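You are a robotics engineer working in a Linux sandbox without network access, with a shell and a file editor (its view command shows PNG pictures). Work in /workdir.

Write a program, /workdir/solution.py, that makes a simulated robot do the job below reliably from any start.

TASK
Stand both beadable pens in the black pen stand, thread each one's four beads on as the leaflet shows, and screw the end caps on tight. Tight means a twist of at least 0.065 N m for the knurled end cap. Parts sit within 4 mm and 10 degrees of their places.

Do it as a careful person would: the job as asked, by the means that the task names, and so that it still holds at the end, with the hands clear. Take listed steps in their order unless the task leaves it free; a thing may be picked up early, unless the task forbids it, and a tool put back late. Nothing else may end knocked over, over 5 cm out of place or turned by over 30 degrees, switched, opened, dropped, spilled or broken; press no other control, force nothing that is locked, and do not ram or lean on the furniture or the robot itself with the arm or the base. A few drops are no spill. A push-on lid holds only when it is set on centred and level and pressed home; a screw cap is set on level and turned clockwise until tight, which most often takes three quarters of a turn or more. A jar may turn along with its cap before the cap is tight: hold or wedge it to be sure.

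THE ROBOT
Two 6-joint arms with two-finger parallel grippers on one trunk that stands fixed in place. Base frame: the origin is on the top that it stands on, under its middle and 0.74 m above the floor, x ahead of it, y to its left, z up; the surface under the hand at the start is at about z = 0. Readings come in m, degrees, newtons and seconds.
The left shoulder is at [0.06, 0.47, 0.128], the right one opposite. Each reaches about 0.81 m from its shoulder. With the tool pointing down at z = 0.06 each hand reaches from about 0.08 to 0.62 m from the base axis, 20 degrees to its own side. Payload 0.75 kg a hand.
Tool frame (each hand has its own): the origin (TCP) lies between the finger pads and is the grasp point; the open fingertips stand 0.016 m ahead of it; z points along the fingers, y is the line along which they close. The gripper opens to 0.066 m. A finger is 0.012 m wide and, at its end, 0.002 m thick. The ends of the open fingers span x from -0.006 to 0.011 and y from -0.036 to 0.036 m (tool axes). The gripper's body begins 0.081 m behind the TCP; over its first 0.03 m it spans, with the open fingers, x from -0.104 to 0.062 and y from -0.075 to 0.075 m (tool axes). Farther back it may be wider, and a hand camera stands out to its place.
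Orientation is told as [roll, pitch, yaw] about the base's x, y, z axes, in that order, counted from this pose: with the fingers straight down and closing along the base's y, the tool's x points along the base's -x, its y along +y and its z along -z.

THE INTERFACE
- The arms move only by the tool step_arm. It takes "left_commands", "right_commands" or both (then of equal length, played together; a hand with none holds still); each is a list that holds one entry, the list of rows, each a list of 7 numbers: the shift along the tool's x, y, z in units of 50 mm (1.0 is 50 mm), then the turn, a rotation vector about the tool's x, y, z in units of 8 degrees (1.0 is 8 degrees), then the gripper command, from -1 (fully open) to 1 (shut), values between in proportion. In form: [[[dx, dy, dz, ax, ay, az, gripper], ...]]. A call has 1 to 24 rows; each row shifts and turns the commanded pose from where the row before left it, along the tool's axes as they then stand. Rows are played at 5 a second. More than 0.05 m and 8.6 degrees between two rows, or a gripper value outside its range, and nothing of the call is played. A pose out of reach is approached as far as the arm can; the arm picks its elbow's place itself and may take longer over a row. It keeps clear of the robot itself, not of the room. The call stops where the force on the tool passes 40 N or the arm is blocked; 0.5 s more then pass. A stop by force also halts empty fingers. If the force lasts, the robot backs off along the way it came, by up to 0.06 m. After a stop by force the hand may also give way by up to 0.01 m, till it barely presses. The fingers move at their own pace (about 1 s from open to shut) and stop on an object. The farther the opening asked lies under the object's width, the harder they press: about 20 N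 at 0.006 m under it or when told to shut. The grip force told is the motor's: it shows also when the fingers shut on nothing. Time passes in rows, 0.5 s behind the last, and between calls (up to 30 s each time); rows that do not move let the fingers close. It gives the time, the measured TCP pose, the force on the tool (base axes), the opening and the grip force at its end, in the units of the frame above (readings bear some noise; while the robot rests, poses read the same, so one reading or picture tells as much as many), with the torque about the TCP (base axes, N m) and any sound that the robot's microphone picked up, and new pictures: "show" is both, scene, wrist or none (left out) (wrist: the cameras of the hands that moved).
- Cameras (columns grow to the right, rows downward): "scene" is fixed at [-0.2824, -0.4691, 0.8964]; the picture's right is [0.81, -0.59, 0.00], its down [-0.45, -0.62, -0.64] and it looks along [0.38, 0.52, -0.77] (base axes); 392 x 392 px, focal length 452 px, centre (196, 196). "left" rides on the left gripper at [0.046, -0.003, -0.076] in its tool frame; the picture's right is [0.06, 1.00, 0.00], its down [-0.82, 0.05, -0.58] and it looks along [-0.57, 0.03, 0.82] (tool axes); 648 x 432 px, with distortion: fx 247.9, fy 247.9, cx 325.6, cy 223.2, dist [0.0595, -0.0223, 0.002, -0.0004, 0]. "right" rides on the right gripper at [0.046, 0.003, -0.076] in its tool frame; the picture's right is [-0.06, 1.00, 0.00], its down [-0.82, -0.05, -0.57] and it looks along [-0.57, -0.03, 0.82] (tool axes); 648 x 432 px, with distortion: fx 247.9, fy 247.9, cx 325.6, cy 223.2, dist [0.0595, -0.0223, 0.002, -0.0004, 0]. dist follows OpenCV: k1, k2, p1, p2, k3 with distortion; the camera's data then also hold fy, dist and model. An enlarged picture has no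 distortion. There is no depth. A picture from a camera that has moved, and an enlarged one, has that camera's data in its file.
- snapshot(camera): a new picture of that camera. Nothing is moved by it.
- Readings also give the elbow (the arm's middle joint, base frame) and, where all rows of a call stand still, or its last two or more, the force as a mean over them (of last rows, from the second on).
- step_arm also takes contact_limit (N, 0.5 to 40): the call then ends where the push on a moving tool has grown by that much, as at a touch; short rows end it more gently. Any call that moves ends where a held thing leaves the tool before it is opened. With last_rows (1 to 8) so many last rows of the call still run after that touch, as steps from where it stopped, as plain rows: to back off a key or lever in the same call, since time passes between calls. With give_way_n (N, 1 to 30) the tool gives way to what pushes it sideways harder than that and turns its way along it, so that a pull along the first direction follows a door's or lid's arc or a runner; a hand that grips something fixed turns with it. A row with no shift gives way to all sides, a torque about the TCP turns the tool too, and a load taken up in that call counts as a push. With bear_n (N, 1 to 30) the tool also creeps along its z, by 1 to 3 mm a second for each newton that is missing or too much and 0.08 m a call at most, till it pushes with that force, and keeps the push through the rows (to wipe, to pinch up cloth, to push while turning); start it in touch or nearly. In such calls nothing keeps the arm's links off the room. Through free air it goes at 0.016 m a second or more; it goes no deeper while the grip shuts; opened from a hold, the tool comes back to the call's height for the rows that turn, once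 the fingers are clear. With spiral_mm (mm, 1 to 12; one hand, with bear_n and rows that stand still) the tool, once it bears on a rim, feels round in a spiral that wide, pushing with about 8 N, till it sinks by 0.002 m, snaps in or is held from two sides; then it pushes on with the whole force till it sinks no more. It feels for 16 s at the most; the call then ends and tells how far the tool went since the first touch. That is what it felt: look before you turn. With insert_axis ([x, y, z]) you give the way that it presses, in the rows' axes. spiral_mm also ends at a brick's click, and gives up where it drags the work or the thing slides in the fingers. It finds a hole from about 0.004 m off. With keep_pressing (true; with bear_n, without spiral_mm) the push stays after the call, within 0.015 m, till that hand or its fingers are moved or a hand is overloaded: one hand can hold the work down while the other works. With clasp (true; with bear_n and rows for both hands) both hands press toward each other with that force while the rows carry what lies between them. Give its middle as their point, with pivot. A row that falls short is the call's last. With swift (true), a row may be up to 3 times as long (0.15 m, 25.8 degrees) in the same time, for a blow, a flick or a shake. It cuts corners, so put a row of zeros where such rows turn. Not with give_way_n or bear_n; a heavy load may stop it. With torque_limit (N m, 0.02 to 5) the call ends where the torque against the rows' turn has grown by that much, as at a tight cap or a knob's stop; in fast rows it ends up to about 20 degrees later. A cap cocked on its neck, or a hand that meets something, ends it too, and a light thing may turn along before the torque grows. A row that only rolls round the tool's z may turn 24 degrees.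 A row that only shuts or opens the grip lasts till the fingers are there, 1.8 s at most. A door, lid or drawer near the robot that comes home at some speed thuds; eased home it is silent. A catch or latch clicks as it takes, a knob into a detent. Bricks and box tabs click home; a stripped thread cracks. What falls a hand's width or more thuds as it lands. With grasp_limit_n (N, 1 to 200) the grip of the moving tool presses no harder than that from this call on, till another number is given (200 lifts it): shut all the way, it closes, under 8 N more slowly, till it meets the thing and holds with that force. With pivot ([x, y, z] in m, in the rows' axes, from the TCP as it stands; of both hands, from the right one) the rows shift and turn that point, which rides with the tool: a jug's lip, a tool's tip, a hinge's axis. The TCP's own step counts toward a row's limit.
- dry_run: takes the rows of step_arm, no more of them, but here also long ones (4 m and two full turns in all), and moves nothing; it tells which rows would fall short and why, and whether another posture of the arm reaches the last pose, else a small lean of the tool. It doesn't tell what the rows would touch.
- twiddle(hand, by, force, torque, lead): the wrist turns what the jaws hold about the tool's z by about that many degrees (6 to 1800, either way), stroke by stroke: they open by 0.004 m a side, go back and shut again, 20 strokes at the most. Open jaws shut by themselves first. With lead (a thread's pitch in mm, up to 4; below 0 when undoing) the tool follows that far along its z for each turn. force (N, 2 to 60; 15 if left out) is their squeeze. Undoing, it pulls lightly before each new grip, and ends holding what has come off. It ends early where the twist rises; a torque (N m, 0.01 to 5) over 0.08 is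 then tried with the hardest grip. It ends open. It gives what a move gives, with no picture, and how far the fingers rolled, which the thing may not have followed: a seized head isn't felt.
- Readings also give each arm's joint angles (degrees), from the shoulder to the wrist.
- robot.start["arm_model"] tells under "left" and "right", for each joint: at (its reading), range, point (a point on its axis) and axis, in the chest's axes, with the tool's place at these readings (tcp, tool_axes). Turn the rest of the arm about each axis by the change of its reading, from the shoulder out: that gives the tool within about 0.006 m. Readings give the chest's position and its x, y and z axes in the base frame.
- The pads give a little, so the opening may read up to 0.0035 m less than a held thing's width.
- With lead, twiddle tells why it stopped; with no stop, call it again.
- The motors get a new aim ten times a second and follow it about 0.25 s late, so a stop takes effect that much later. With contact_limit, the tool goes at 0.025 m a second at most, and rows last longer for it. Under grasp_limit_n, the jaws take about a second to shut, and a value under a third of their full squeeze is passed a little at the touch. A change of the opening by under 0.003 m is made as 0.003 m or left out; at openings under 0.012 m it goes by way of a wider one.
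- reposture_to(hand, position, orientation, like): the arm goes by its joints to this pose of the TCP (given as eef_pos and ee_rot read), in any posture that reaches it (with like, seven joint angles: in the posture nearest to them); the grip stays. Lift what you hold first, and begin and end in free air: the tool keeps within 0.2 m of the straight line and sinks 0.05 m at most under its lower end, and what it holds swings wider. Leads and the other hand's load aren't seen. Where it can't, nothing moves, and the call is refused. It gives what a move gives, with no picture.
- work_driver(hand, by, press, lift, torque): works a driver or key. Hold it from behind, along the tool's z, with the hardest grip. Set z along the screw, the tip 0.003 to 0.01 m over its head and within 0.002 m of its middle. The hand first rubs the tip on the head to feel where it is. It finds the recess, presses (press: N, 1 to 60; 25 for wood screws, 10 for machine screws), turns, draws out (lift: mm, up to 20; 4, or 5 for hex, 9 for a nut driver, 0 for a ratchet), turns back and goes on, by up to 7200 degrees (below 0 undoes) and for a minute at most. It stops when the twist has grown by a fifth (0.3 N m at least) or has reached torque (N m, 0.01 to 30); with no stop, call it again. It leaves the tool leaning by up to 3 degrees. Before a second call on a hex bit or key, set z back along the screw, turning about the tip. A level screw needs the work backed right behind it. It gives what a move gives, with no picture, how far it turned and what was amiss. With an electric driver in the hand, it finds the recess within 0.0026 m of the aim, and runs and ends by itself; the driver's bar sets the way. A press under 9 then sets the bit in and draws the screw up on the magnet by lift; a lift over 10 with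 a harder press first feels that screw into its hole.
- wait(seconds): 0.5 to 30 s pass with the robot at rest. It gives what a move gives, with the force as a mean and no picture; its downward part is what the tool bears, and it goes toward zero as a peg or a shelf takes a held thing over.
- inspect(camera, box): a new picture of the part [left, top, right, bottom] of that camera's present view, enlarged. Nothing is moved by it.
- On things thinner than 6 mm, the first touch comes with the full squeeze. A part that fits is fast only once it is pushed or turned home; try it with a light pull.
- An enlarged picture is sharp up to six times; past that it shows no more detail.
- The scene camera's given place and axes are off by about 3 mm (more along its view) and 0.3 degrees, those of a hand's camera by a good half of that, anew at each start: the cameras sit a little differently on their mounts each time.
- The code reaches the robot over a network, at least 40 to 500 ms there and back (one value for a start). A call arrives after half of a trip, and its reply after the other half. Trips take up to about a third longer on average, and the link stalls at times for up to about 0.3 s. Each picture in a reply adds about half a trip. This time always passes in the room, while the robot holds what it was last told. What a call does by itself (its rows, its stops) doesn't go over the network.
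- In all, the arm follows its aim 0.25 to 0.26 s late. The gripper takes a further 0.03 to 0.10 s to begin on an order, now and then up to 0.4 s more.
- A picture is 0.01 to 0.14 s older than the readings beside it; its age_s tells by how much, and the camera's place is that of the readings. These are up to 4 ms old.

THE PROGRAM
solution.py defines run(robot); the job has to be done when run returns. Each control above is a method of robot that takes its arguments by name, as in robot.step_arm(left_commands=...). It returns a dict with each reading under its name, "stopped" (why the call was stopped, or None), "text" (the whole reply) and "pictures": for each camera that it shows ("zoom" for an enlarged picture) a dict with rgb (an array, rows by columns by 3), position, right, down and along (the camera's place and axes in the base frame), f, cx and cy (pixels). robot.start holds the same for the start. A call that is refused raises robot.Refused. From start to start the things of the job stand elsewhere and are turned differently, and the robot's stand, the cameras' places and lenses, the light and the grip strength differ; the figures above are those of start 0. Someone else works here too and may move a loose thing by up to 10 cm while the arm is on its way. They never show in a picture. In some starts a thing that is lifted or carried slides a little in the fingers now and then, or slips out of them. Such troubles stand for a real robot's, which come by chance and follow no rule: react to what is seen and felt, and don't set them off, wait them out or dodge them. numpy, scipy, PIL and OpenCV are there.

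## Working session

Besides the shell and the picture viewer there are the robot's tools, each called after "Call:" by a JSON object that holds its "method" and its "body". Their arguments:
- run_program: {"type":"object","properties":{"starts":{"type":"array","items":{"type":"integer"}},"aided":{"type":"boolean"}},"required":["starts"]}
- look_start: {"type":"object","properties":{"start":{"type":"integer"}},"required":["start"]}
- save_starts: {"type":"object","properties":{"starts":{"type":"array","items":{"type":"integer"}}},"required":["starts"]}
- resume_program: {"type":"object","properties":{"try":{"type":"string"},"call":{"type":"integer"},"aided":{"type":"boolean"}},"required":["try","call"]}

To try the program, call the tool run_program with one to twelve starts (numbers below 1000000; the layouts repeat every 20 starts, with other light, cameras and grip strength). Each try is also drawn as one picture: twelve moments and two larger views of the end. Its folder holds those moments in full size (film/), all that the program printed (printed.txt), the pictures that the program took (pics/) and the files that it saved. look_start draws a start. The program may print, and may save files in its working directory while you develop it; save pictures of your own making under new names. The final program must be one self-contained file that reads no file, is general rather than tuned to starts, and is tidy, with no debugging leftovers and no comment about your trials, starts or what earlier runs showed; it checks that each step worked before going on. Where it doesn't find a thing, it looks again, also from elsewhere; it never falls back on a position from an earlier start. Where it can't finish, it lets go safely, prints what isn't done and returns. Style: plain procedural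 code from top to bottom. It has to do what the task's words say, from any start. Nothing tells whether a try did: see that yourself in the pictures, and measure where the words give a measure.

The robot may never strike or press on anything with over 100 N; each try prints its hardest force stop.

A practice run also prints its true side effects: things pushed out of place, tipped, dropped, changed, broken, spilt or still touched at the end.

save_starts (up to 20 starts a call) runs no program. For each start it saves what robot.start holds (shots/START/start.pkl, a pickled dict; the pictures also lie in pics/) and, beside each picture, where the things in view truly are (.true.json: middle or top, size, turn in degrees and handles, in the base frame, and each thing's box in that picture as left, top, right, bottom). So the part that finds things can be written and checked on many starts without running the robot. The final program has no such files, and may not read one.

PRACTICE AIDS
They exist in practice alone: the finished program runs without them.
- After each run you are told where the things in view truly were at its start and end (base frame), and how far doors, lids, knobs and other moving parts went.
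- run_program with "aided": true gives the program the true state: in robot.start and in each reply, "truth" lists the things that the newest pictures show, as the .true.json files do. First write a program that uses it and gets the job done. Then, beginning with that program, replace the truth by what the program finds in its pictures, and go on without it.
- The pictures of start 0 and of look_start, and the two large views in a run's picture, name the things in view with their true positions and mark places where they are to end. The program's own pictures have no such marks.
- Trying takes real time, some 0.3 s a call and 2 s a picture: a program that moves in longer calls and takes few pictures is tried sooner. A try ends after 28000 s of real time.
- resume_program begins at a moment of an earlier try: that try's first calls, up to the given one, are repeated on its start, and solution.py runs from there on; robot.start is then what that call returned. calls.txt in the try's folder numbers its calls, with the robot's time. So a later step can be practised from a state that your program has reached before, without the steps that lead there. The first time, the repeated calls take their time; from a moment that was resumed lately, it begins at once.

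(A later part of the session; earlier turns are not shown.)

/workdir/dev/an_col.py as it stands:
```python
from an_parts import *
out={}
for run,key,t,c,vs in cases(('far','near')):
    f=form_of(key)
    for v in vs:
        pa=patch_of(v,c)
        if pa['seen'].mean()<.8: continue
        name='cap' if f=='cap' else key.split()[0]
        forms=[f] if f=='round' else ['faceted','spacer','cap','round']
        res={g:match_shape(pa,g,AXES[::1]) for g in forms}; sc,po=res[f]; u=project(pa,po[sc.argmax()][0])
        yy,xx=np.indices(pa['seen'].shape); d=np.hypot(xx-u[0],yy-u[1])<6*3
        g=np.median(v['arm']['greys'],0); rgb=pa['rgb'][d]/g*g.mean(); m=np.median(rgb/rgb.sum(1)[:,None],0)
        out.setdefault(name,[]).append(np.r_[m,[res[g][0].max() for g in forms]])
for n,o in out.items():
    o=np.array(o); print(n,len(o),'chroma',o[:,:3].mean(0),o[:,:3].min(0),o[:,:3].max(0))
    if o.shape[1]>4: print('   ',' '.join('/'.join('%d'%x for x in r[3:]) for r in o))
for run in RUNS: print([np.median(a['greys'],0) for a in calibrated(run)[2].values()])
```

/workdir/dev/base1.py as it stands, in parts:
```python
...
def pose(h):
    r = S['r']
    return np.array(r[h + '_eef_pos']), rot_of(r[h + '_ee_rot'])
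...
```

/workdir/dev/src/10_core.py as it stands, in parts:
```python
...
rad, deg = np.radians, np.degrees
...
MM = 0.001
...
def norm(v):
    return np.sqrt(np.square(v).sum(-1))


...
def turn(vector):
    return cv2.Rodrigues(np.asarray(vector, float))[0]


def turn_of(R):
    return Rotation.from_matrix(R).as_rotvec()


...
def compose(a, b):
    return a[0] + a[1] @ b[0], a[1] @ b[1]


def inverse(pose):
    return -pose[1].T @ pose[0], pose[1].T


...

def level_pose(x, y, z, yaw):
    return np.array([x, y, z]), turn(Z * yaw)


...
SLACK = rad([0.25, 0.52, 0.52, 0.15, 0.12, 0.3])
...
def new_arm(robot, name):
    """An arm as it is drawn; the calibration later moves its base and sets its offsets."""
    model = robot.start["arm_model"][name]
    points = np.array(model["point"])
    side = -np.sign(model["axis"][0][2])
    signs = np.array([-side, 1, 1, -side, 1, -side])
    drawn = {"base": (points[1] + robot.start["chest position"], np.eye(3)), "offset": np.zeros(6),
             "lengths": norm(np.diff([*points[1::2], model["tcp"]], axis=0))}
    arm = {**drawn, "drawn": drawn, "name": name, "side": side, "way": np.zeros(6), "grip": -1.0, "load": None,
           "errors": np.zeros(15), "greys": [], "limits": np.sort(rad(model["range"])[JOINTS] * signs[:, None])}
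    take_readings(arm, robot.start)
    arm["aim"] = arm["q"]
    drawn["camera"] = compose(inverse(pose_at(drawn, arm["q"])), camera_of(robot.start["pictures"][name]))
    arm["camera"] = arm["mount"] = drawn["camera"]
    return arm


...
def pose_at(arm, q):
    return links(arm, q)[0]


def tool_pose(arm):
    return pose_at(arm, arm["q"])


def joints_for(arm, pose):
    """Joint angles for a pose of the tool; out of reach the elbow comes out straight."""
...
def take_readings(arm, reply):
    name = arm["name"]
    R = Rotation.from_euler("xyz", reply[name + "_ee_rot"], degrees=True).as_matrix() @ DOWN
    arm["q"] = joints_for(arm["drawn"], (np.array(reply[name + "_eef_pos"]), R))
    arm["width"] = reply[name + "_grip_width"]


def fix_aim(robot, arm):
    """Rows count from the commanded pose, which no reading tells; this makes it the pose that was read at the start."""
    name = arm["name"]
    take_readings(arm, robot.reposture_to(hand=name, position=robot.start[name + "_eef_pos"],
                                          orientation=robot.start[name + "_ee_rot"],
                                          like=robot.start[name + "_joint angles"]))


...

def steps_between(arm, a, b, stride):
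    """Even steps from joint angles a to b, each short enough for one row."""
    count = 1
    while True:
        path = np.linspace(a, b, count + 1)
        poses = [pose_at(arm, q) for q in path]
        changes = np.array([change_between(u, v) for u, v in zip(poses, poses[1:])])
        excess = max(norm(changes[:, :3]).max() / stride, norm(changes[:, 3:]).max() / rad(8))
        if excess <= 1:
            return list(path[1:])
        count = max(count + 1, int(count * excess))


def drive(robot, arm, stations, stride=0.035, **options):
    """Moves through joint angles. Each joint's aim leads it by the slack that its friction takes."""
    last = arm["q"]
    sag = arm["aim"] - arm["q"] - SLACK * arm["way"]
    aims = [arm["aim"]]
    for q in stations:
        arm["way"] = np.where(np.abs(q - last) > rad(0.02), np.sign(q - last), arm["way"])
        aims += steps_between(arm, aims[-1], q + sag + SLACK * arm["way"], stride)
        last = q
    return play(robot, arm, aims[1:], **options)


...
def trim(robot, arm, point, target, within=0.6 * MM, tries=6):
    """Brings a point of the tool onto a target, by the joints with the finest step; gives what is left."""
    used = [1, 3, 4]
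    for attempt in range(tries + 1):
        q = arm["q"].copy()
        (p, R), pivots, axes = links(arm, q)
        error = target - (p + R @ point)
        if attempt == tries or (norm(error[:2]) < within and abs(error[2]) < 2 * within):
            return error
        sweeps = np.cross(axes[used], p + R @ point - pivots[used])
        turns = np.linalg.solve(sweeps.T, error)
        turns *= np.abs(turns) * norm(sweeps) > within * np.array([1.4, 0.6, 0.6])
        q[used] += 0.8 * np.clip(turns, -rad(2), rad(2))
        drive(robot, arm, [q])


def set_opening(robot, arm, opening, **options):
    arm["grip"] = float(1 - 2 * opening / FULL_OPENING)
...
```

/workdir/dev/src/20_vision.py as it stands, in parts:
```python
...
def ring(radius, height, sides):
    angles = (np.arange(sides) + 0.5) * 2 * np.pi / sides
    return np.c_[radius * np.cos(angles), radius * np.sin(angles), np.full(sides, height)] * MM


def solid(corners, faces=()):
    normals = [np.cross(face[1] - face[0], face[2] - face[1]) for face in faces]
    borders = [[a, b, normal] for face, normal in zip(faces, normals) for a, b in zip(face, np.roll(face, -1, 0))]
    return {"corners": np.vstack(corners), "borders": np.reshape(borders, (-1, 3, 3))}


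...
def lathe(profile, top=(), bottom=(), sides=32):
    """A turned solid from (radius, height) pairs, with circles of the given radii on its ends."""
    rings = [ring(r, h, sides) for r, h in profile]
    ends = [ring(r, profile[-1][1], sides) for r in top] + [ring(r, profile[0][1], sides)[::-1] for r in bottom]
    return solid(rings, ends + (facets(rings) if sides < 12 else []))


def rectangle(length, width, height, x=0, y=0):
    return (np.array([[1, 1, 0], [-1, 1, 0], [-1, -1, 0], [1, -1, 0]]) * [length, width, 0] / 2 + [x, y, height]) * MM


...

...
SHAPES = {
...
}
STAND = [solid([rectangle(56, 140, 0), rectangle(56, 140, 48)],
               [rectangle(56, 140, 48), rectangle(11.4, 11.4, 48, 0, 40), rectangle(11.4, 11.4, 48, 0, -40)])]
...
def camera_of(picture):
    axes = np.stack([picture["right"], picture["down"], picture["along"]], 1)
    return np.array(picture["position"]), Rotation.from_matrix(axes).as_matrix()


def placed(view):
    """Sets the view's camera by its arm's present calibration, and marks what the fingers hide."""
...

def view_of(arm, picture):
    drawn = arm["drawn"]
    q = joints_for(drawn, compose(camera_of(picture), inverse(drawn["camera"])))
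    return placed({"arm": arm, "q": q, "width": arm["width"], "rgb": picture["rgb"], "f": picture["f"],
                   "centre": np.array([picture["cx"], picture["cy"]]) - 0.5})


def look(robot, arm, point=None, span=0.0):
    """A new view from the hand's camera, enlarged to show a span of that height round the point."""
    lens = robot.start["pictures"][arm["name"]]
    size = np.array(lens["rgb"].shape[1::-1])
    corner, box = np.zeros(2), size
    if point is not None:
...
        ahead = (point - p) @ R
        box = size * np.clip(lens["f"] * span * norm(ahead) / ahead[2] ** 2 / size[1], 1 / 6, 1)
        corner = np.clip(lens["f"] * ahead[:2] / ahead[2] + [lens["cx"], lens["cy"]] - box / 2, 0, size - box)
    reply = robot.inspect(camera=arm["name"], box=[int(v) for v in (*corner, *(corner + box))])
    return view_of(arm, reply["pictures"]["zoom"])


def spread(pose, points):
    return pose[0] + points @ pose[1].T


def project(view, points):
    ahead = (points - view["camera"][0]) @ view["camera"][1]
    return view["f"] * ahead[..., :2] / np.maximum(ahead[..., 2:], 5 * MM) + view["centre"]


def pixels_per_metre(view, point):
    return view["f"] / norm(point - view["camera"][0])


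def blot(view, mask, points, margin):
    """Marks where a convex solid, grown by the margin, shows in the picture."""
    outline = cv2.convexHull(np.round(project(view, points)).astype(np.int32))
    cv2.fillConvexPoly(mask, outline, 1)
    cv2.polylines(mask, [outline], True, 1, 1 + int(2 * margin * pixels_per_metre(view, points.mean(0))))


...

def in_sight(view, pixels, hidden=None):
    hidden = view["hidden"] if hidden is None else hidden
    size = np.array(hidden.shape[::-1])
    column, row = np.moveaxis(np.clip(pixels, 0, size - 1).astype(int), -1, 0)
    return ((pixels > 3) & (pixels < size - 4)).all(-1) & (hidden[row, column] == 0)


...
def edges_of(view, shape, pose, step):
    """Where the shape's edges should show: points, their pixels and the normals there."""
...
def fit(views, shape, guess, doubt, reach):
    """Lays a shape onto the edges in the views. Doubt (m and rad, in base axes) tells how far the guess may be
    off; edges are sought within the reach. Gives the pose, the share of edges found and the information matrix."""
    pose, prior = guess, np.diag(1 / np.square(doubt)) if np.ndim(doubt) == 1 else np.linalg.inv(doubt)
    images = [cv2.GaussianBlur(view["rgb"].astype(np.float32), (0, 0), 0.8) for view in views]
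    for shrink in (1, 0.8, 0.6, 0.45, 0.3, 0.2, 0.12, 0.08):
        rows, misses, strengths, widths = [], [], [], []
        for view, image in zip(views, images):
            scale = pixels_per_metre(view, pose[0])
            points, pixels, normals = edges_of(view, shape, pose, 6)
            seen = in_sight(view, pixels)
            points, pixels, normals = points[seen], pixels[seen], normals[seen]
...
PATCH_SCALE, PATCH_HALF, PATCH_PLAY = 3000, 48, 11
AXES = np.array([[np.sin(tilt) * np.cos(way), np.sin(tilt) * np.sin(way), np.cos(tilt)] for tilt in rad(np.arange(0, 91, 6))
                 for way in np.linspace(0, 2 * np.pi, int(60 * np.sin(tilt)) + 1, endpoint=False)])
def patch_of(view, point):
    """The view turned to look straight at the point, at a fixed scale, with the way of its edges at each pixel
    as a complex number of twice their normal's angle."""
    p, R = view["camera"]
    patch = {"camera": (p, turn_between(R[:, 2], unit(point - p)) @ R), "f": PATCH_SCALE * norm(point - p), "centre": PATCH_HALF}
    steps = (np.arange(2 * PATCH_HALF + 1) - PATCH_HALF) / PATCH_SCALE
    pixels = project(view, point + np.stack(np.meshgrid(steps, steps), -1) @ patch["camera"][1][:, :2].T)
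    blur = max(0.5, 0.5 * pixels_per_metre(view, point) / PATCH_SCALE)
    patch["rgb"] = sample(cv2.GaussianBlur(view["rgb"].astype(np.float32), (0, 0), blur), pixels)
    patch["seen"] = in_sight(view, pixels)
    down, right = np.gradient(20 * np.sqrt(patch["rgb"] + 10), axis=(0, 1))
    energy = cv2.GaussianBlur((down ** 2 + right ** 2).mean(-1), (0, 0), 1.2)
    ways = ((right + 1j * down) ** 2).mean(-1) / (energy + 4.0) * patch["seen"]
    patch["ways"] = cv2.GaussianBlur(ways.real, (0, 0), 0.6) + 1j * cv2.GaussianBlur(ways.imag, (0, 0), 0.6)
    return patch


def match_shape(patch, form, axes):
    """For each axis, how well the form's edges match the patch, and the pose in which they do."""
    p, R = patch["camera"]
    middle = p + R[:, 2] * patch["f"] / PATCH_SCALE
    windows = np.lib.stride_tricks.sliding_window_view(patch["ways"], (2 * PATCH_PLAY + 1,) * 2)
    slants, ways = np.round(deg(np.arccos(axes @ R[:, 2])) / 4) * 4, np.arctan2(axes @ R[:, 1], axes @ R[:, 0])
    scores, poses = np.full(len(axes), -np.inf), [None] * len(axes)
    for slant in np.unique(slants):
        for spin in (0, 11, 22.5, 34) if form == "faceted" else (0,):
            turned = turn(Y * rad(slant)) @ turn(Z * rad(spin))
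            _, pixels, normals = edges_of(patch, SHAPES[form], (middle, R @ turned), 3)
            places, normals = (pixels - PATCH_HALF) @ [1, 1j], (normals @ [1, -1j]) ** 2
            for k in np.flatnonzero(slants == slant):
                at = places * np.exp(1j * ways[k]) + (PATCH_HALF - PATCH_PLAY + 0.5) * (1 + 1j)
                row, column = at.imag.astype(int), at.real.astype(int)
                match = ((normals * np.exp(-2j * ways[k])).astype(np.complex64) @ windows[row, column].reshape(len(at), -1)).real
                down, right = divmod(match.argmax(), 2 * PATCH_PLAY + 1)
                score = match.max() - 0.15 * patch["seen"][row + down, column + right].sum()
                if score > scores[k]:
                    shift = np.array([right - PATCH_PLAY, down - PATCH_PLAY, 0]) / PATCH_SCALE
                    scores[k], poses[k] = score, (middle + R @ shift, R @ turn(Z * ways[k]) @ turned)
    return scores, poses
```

View /workdir/tmp/m2.png

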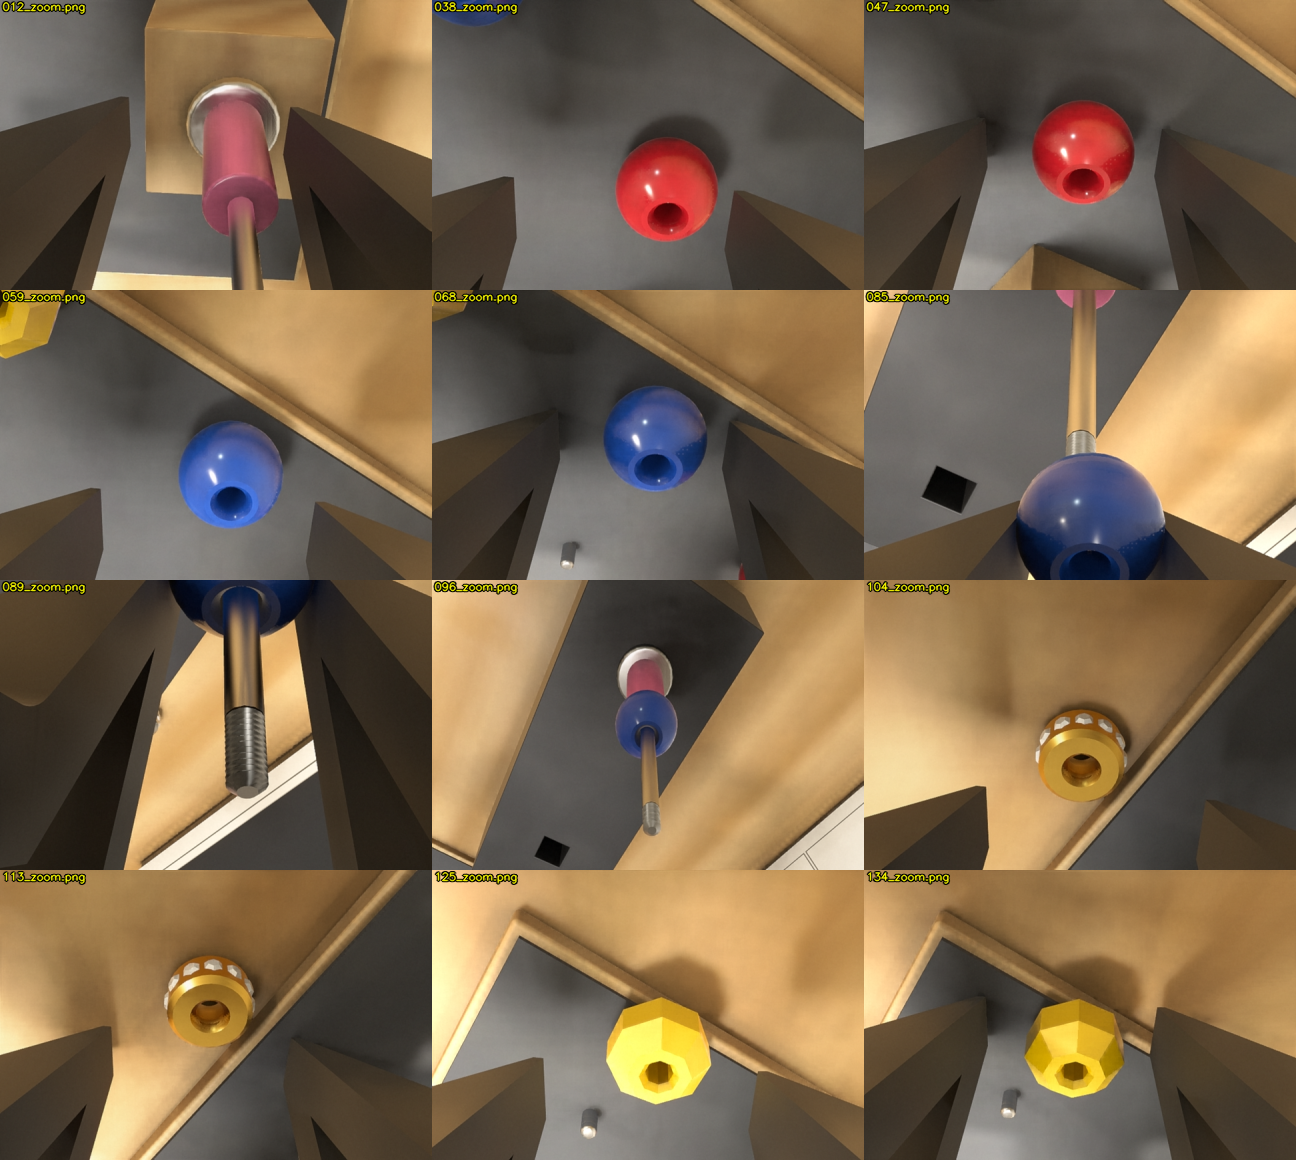

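```bash
cd /workdir/dev
python - <<'E'
s=open('src/10_core.py').read()
s=s.replace('''    arm["width"] = reply[name + "_grip_width"]
''','''    arm["width"], arm["reply"] = reply[name + "_grip_width"], reply
''')
a=s.index('def fix_aim'); b=s.index('def steps_between')
s=s[:a]+'''def aim_here(arm):
    """Takes note that the commanded pose has become the one that was last read."""
    arm["aim"], arm["way"] = arm["q"], np.clip(-arm["sag"] / SLACK, -1, 1)


def fix_aim(robot, arm):
    """Rows count from the commanded pose, which no reading tells; this makes it the pose that was last read."""
    name, reply = arm["name"], arm["reply"]
    aim_here(arm)
    take_readings(arm, robot.reposture_to(hand=name, position=reply[name + "_eef_pos"], orientation=reply[name + "_ee_rot"],
                                          like=reply[name + "_joint angles"]))


def play(robot, arm, aims, **options):
    """Sends the aims as rows; gives why they were stopped, or None."""
    poses = [pose_at(arm["drawn"], q) for q in [arm["aim"], *aims]]
    moves = [compose(inverse(a), b) for a, b in zip(poses, poses[1:])]
    rows = [[*map(float, p / 0.05), *map(float, deg(turn_of(R)) / 8), arm["grip"]] for p, R in moves]
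    arm["aim"] = aims[-1]
    for first in range(0, len(rows), 24):
        reply = robot.step_arm(**{arm["name"] + "_commands": [rows[first:first + 24]]}, **options)
        take_readings(arm, reply)
        if reply["stopped"] or "out of reach" in reply["text"]:
            aim_here(arm)
            return reply["stopped"] or "out of reach"
    return None


'''+s[b:]
s=s.replace('''    sag = arm["aim"] - arm["q"] - SLACK * arm["way"]
''','''    arm["sag"] = arm["aim"] - arm["q"] - SLACK * arm["way"]
''').replace('q + sag + SLACK','q + arm["sag"] + SLACK').replace('"way": np.zeros(6), "grip"','"way": np.zeros(6), "sag": np.zeros(6), "grip"')
s=s.replace('''    arm["aim"] = arm["q"]
    drawn["camera"]''','''    drawn["camera"]''')
s=s.replace('''        drive(robot, arm, [q])


def set_opening''','''        if drive(robot, arm, [q]):
            return error


def set_opening''')
s=s.replace('''def level_pose''','''def spread(pose, points):
    return pose[0] + points @ pose[1].T


def level_pose''')
open('src/10_core.py','w').write(s)

s=open('src/20_vision.py').read()
s=s.replace('''def spread(pose, points):
    return pose[0] + points @ pose[1].T


''','')
a=s.index('MAT = [solid'); b=s.index('STAND = [')
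s=s[:a]+'''def lifted(part, height):
    return {"corners": part["corners"] + Z * height, "borders": part["borders"] + np.outer([1, 1, 0], Z * height)}


MAT = [solid([rectangle(175.2, 155.2, 5), rectangle(175.2, 155.2, 6)])]
FACETED = [(5.45, -7), (9, -2.95), (9, 2.95), (5.45, 7)]
SHAPES = {
    "round": [lathe([(9 * np.cos(a), 9 * np.sin(a)) for a in np.linspace(-1.095, 1.095, 13)], (4.5, 3.45), (4.5, 3.45))],
    "faceted": [lathe(FACETED, (3.4,), (3.4,), 8)],
    "spacer": [lathe([(6.5, -4), (7.5, -2.9), (7.5, 2.9), (6.5, 4)], (6.5, 3.45), (6.5, 3.45))],
    "cap": [lathe([(6.5, -7), (7, -6.4), (7, 6.4), (6.5, 7)], (6.5,), (6.5,))],
    "pen": [lathe([(9, 0), (9.5, 0.5), (9.5, 2.5), (9, 3)], (9,), (9,)), lathe([(6, 3), (6, 32.5), (5.5, 33)], (5.7,)),
            lathe([(2, 33), (2, 95), (1, 96)])],
}
PEN_FOOT = lathe([(0.5, -40), (6, -26.5), (6, 0)])
'''+s[b:]
# view with load mask, look with several points
a=s.index('def view_of'); b=s.index('def project')
s=s[:a]+'''def view_of(arm, picture):
    drawn = arm["drawn"]
    q = joints_for(drawn, compose(camera_of(picture), inverse(drawn["camera"])))
    return placed({"arm": arm, "q": q, "width": arm["width"], "rgb": picture["rgb"], "f": picture["f"],
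                   "centre": np.array([picture["cx"], picture["cy"]]) - 0.5})


def look(robot, arm, points=None, margin=0.0):
    """A new view from the hand's camera, enlarged to show the points and a margin round them."""
    lens = robot.start["pictures"][arm["name"]]
    size = np.array(lens["rgb"].shape[1::-1])
    corner, box = np.zeros(2), size
    if points is not None:
        p, R = compose(tool_pose(arm), arm["camera"])
        ahead = (np.atleast_2d(points) - p) @ R
        depths = np.maximum(ahead[:, 2:], 0.02)
        pixels = lens["f"] * ahead[:, :2] / depths + [lens["cx"], lens["cy"]]
        border = lens["f"] * margin * norm(ahead)[:, None] / depths ** 2
        low, high = np.clip((pixels - border).min(0), 0, size), np.clip((pixels + border).max(0), 0, size)
        box = size * np.clip(((high - low) / size).max(), 1 / 6, 1)
        corner = np.clip((low + high - box) / 2, 0, size - box)
    reply = robot.inspect(camera=arm["name"], box=[int(v) for v in (*corner, *(corner + box))])
    return view_of(arm, reply["pictures"]["zoom"])


def past_load(view):
    """The view with what the hand holds marked as hiding."""
    load, hidden = view["arm"]["load"], view["hidden"].copy()
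    for part in shape_of(load) if load else []:
        blot(view, hidden, spread(compose(view["tool"], load["in_hand"]), part["corners"]), 1.5 * MM)
    return {**view, "hidden": hidden}


'''+s[b:]
s=s.replace('''def in_sight(view, pixels, hidden=None):
    hidden = view["hidden"] if hidden is None else hidden
''','''def in_sight(view, pixels):
    hidden = view["hidden"]
''')
s=s.replace('''    pose, prior = guess, np.diag(1 / np.square(doubt)) if np.ndim(doubt) == 1 else np.linalg.inv(doubt)''','''    pose, prior = guess, np.diag(1 / np.square(doubt))''')
s=s.replace('''    outline = cv2.convexHull(np.round(project(view, points)).astype(np.int32))
    cv2.fillConvexPoly(mask, outline, 1)
    cv2.polylines(mask, [outline], True, 1, 1 + int(2 * margin * pixels_per_metre(view, points.mean(0))))''','''    outline = cv2.convexHull(np.round(project(view, points)).astype(np.int32))
    cv2.fillConvexPoly(mask, outline, 1)
    cv2.polylines(mask, [outline], True, 1, 1 + min(int(2 * margin * pixels_per_metre(view, points.mean(0))), 300))''')
# faster matching, knurl lines
a=s.index('    ways = ((right + 1j * down)')
s=s[:a]+'''    ways = ((right + 1j * down) ** 2).mean(-1) / (energy + 4.0) * patch["seen"]
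    patch["ways"] = np.stack([cv2.GaussianBlur(part.astype(np.float32), (0, 0), 0.6) for part in (ways.real, ways.imag)])
    return patch


def match_shape(patch, form, axes):
    """For each axis, how well the form's edges match the patch, and the pose in which they do."""
    p, R = patch["camera"]
    middle, side = p + R[:, 2] * patch["f"] / PATCH_SCALE, 2 * PATCH_PLAY + 1
    shape = KNURLED if form == "cap" else SHAPES[form]
    windows = np.lib.stride_tricks.sliding_window_view(patch["ways"], (side, side), (1, 2))
    windows = np.moveaxis(windows, 0, 2).reshape(*windows.shape[1:3], 2, -1)
    slants, ways = np.round(deg(np.arccos(np.clip(axes @ R[:, 2], -1, 1))) / 4) * 4, np.arctan2(axes @ R[:, 1], axes @ R[:, 0])
    scores, poses = np.full(len(axes), -np.inf), [None] * len(axes)
    for slant in np.unique(slants):
        for spin in (0, 11, 22.5, 34) if form == "faceted" else (0,):
            turned = turn(Y * rad(slant)) @ turn(Z * rad(spin))
            _, pixels, normals = edges_of(patch, shape, (middle, R @ turned), 3)
            places, normals = (pixels - PATCH_HALF) @ [1, 1j], (normals @ [1, 1j]) ** 2
            for k in np.flatnonzero(slants == slant):
                at = places * np.exp(1j * ways[k]) + (PATCH_HALF - PATCH_PLAY + 0.5) * (1 + 1j)
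                row, column = at.imag.astype(int), at.real.astype(int)
                wanted = (normals * np.exp(2j * ways[k])).astype(np.complex64).view(np.float32).reshape(-1, 2)
                match = np.einsum("ij,ijk", wanted, windows[row, column])
                down, right = divmod(match.argmax(), side)
                score = match.max() - 0.15 * patch["seen"][row + down, column + right].sum()
                if score > scores[k]:
                    shift = np.array([right - PATCH_PLAY, down - PATCH_PLAY, 0]) / PATCH_SCALE
                    scores[k], poses[k] = score, (middle + R @ shift, R @ turn(Z * ways[k]) @ turned)
    return scores, poses
'''
s=s.replace('''PEN_FOOT =''','''KNURLED = [{**SHAPES["cap"][0], "borders": np.vstack([SHAPES["cap"][0]["borders"],
                                                     np.stack([ring(7, -5.5, 14), ring(7, 5.5, 14), ring(1, 0, 14)], 1)])}]
PEN_FOOT =''')
open('src/20_vision.py','w').write(s)
E
rm -f ../tmp/cal_*; sed -i "s/forms=\[f\] if f=='round' else \['faceted','spacer','cap','round'\]/forms=[f] if f in('round','faceted') else ['spacer','cap']/" an_col.py; sed -i "s/rgb=pa\['rgb'\]\[d\]\/g/d\&=(pa['rgb'].max(-1)<245)|((pa['rgb'][d].max(-1)<245).mean()<.1); rgb=pa['rgb'][d]\/g/" an_col.py; time python an_col.py
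```

```text
purple 13 chroma [0.36 0.2  0.44] [0.35 0.17 0.42] [0.37 0.21 0.48]
white 11 chroma [0.35 0.34 0.31] [0.34 0.34 0.3 ] [0.36 0.34 0.32]
silver 14 chroma [0.36 0.34 0.31] [0.33 0.33 0.28] [0.38 0.34 0.34]
    88/55 81/58 70/49 86/54 100/60 105/76 87/53 59/45 66/43 68/55 78/57 87/59 75/54 60/54
green 9 chroma [0.24 0.5  0.26] [0.2  0.47 0.25] [0.27 0.53 0.27]
cap 26 chroma [0.35 0.34 0.31] [0.31 0.33 0.24] [0.42 0.34 0.36]
    46/80 44/87 51/90 49/87 48/103 58/71 55/71 52/73 67/85 51/89 51/87 42/96 71/85 50/69 54/80 47/76 46/85 52/71 57/82 50/80 59/72 61/83 40/57 66/75 62/84 48/66
gold 14 chroma [0.51 0.36 0.12] [0.48 0.35 0.06] [0.58 0.37 0.18]
    112/76 64/49 79/65 77/55 77/55 74/47 71/50 74/52 37/36 56/49 58/46 92/58 101/62 82/54
red 12 chroma [0.66 0.17 0.17] [0.57 0.11 0.14] [0.75 0.22 0.21]
blue 13 chroma [0.18 0.27 0.55] [0.14 0.27 0.52] [0.2  0.28 0.59]
yellow 13 chroma [0.5  0.41 0.08] [0.39 0.39 0.03] [0.54 0.43 0.21]
[array([79. , 75. , 70.5]), array([65.5, 56.5, 51.5])]
[array([77.5, 73.5, 68. ]), array([69., 67., 62.])]
[array([80., 79., 74.]), array([78., 75., 69.])]
[array([91. , 83. , 77.5]), array([106.,  99., 100.])]
[array([70., 68., 66.]), array([52.5, 52.5, 50.5])]
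real	0m31.511s
user	0m31.201s
sys	0m0.305s
```

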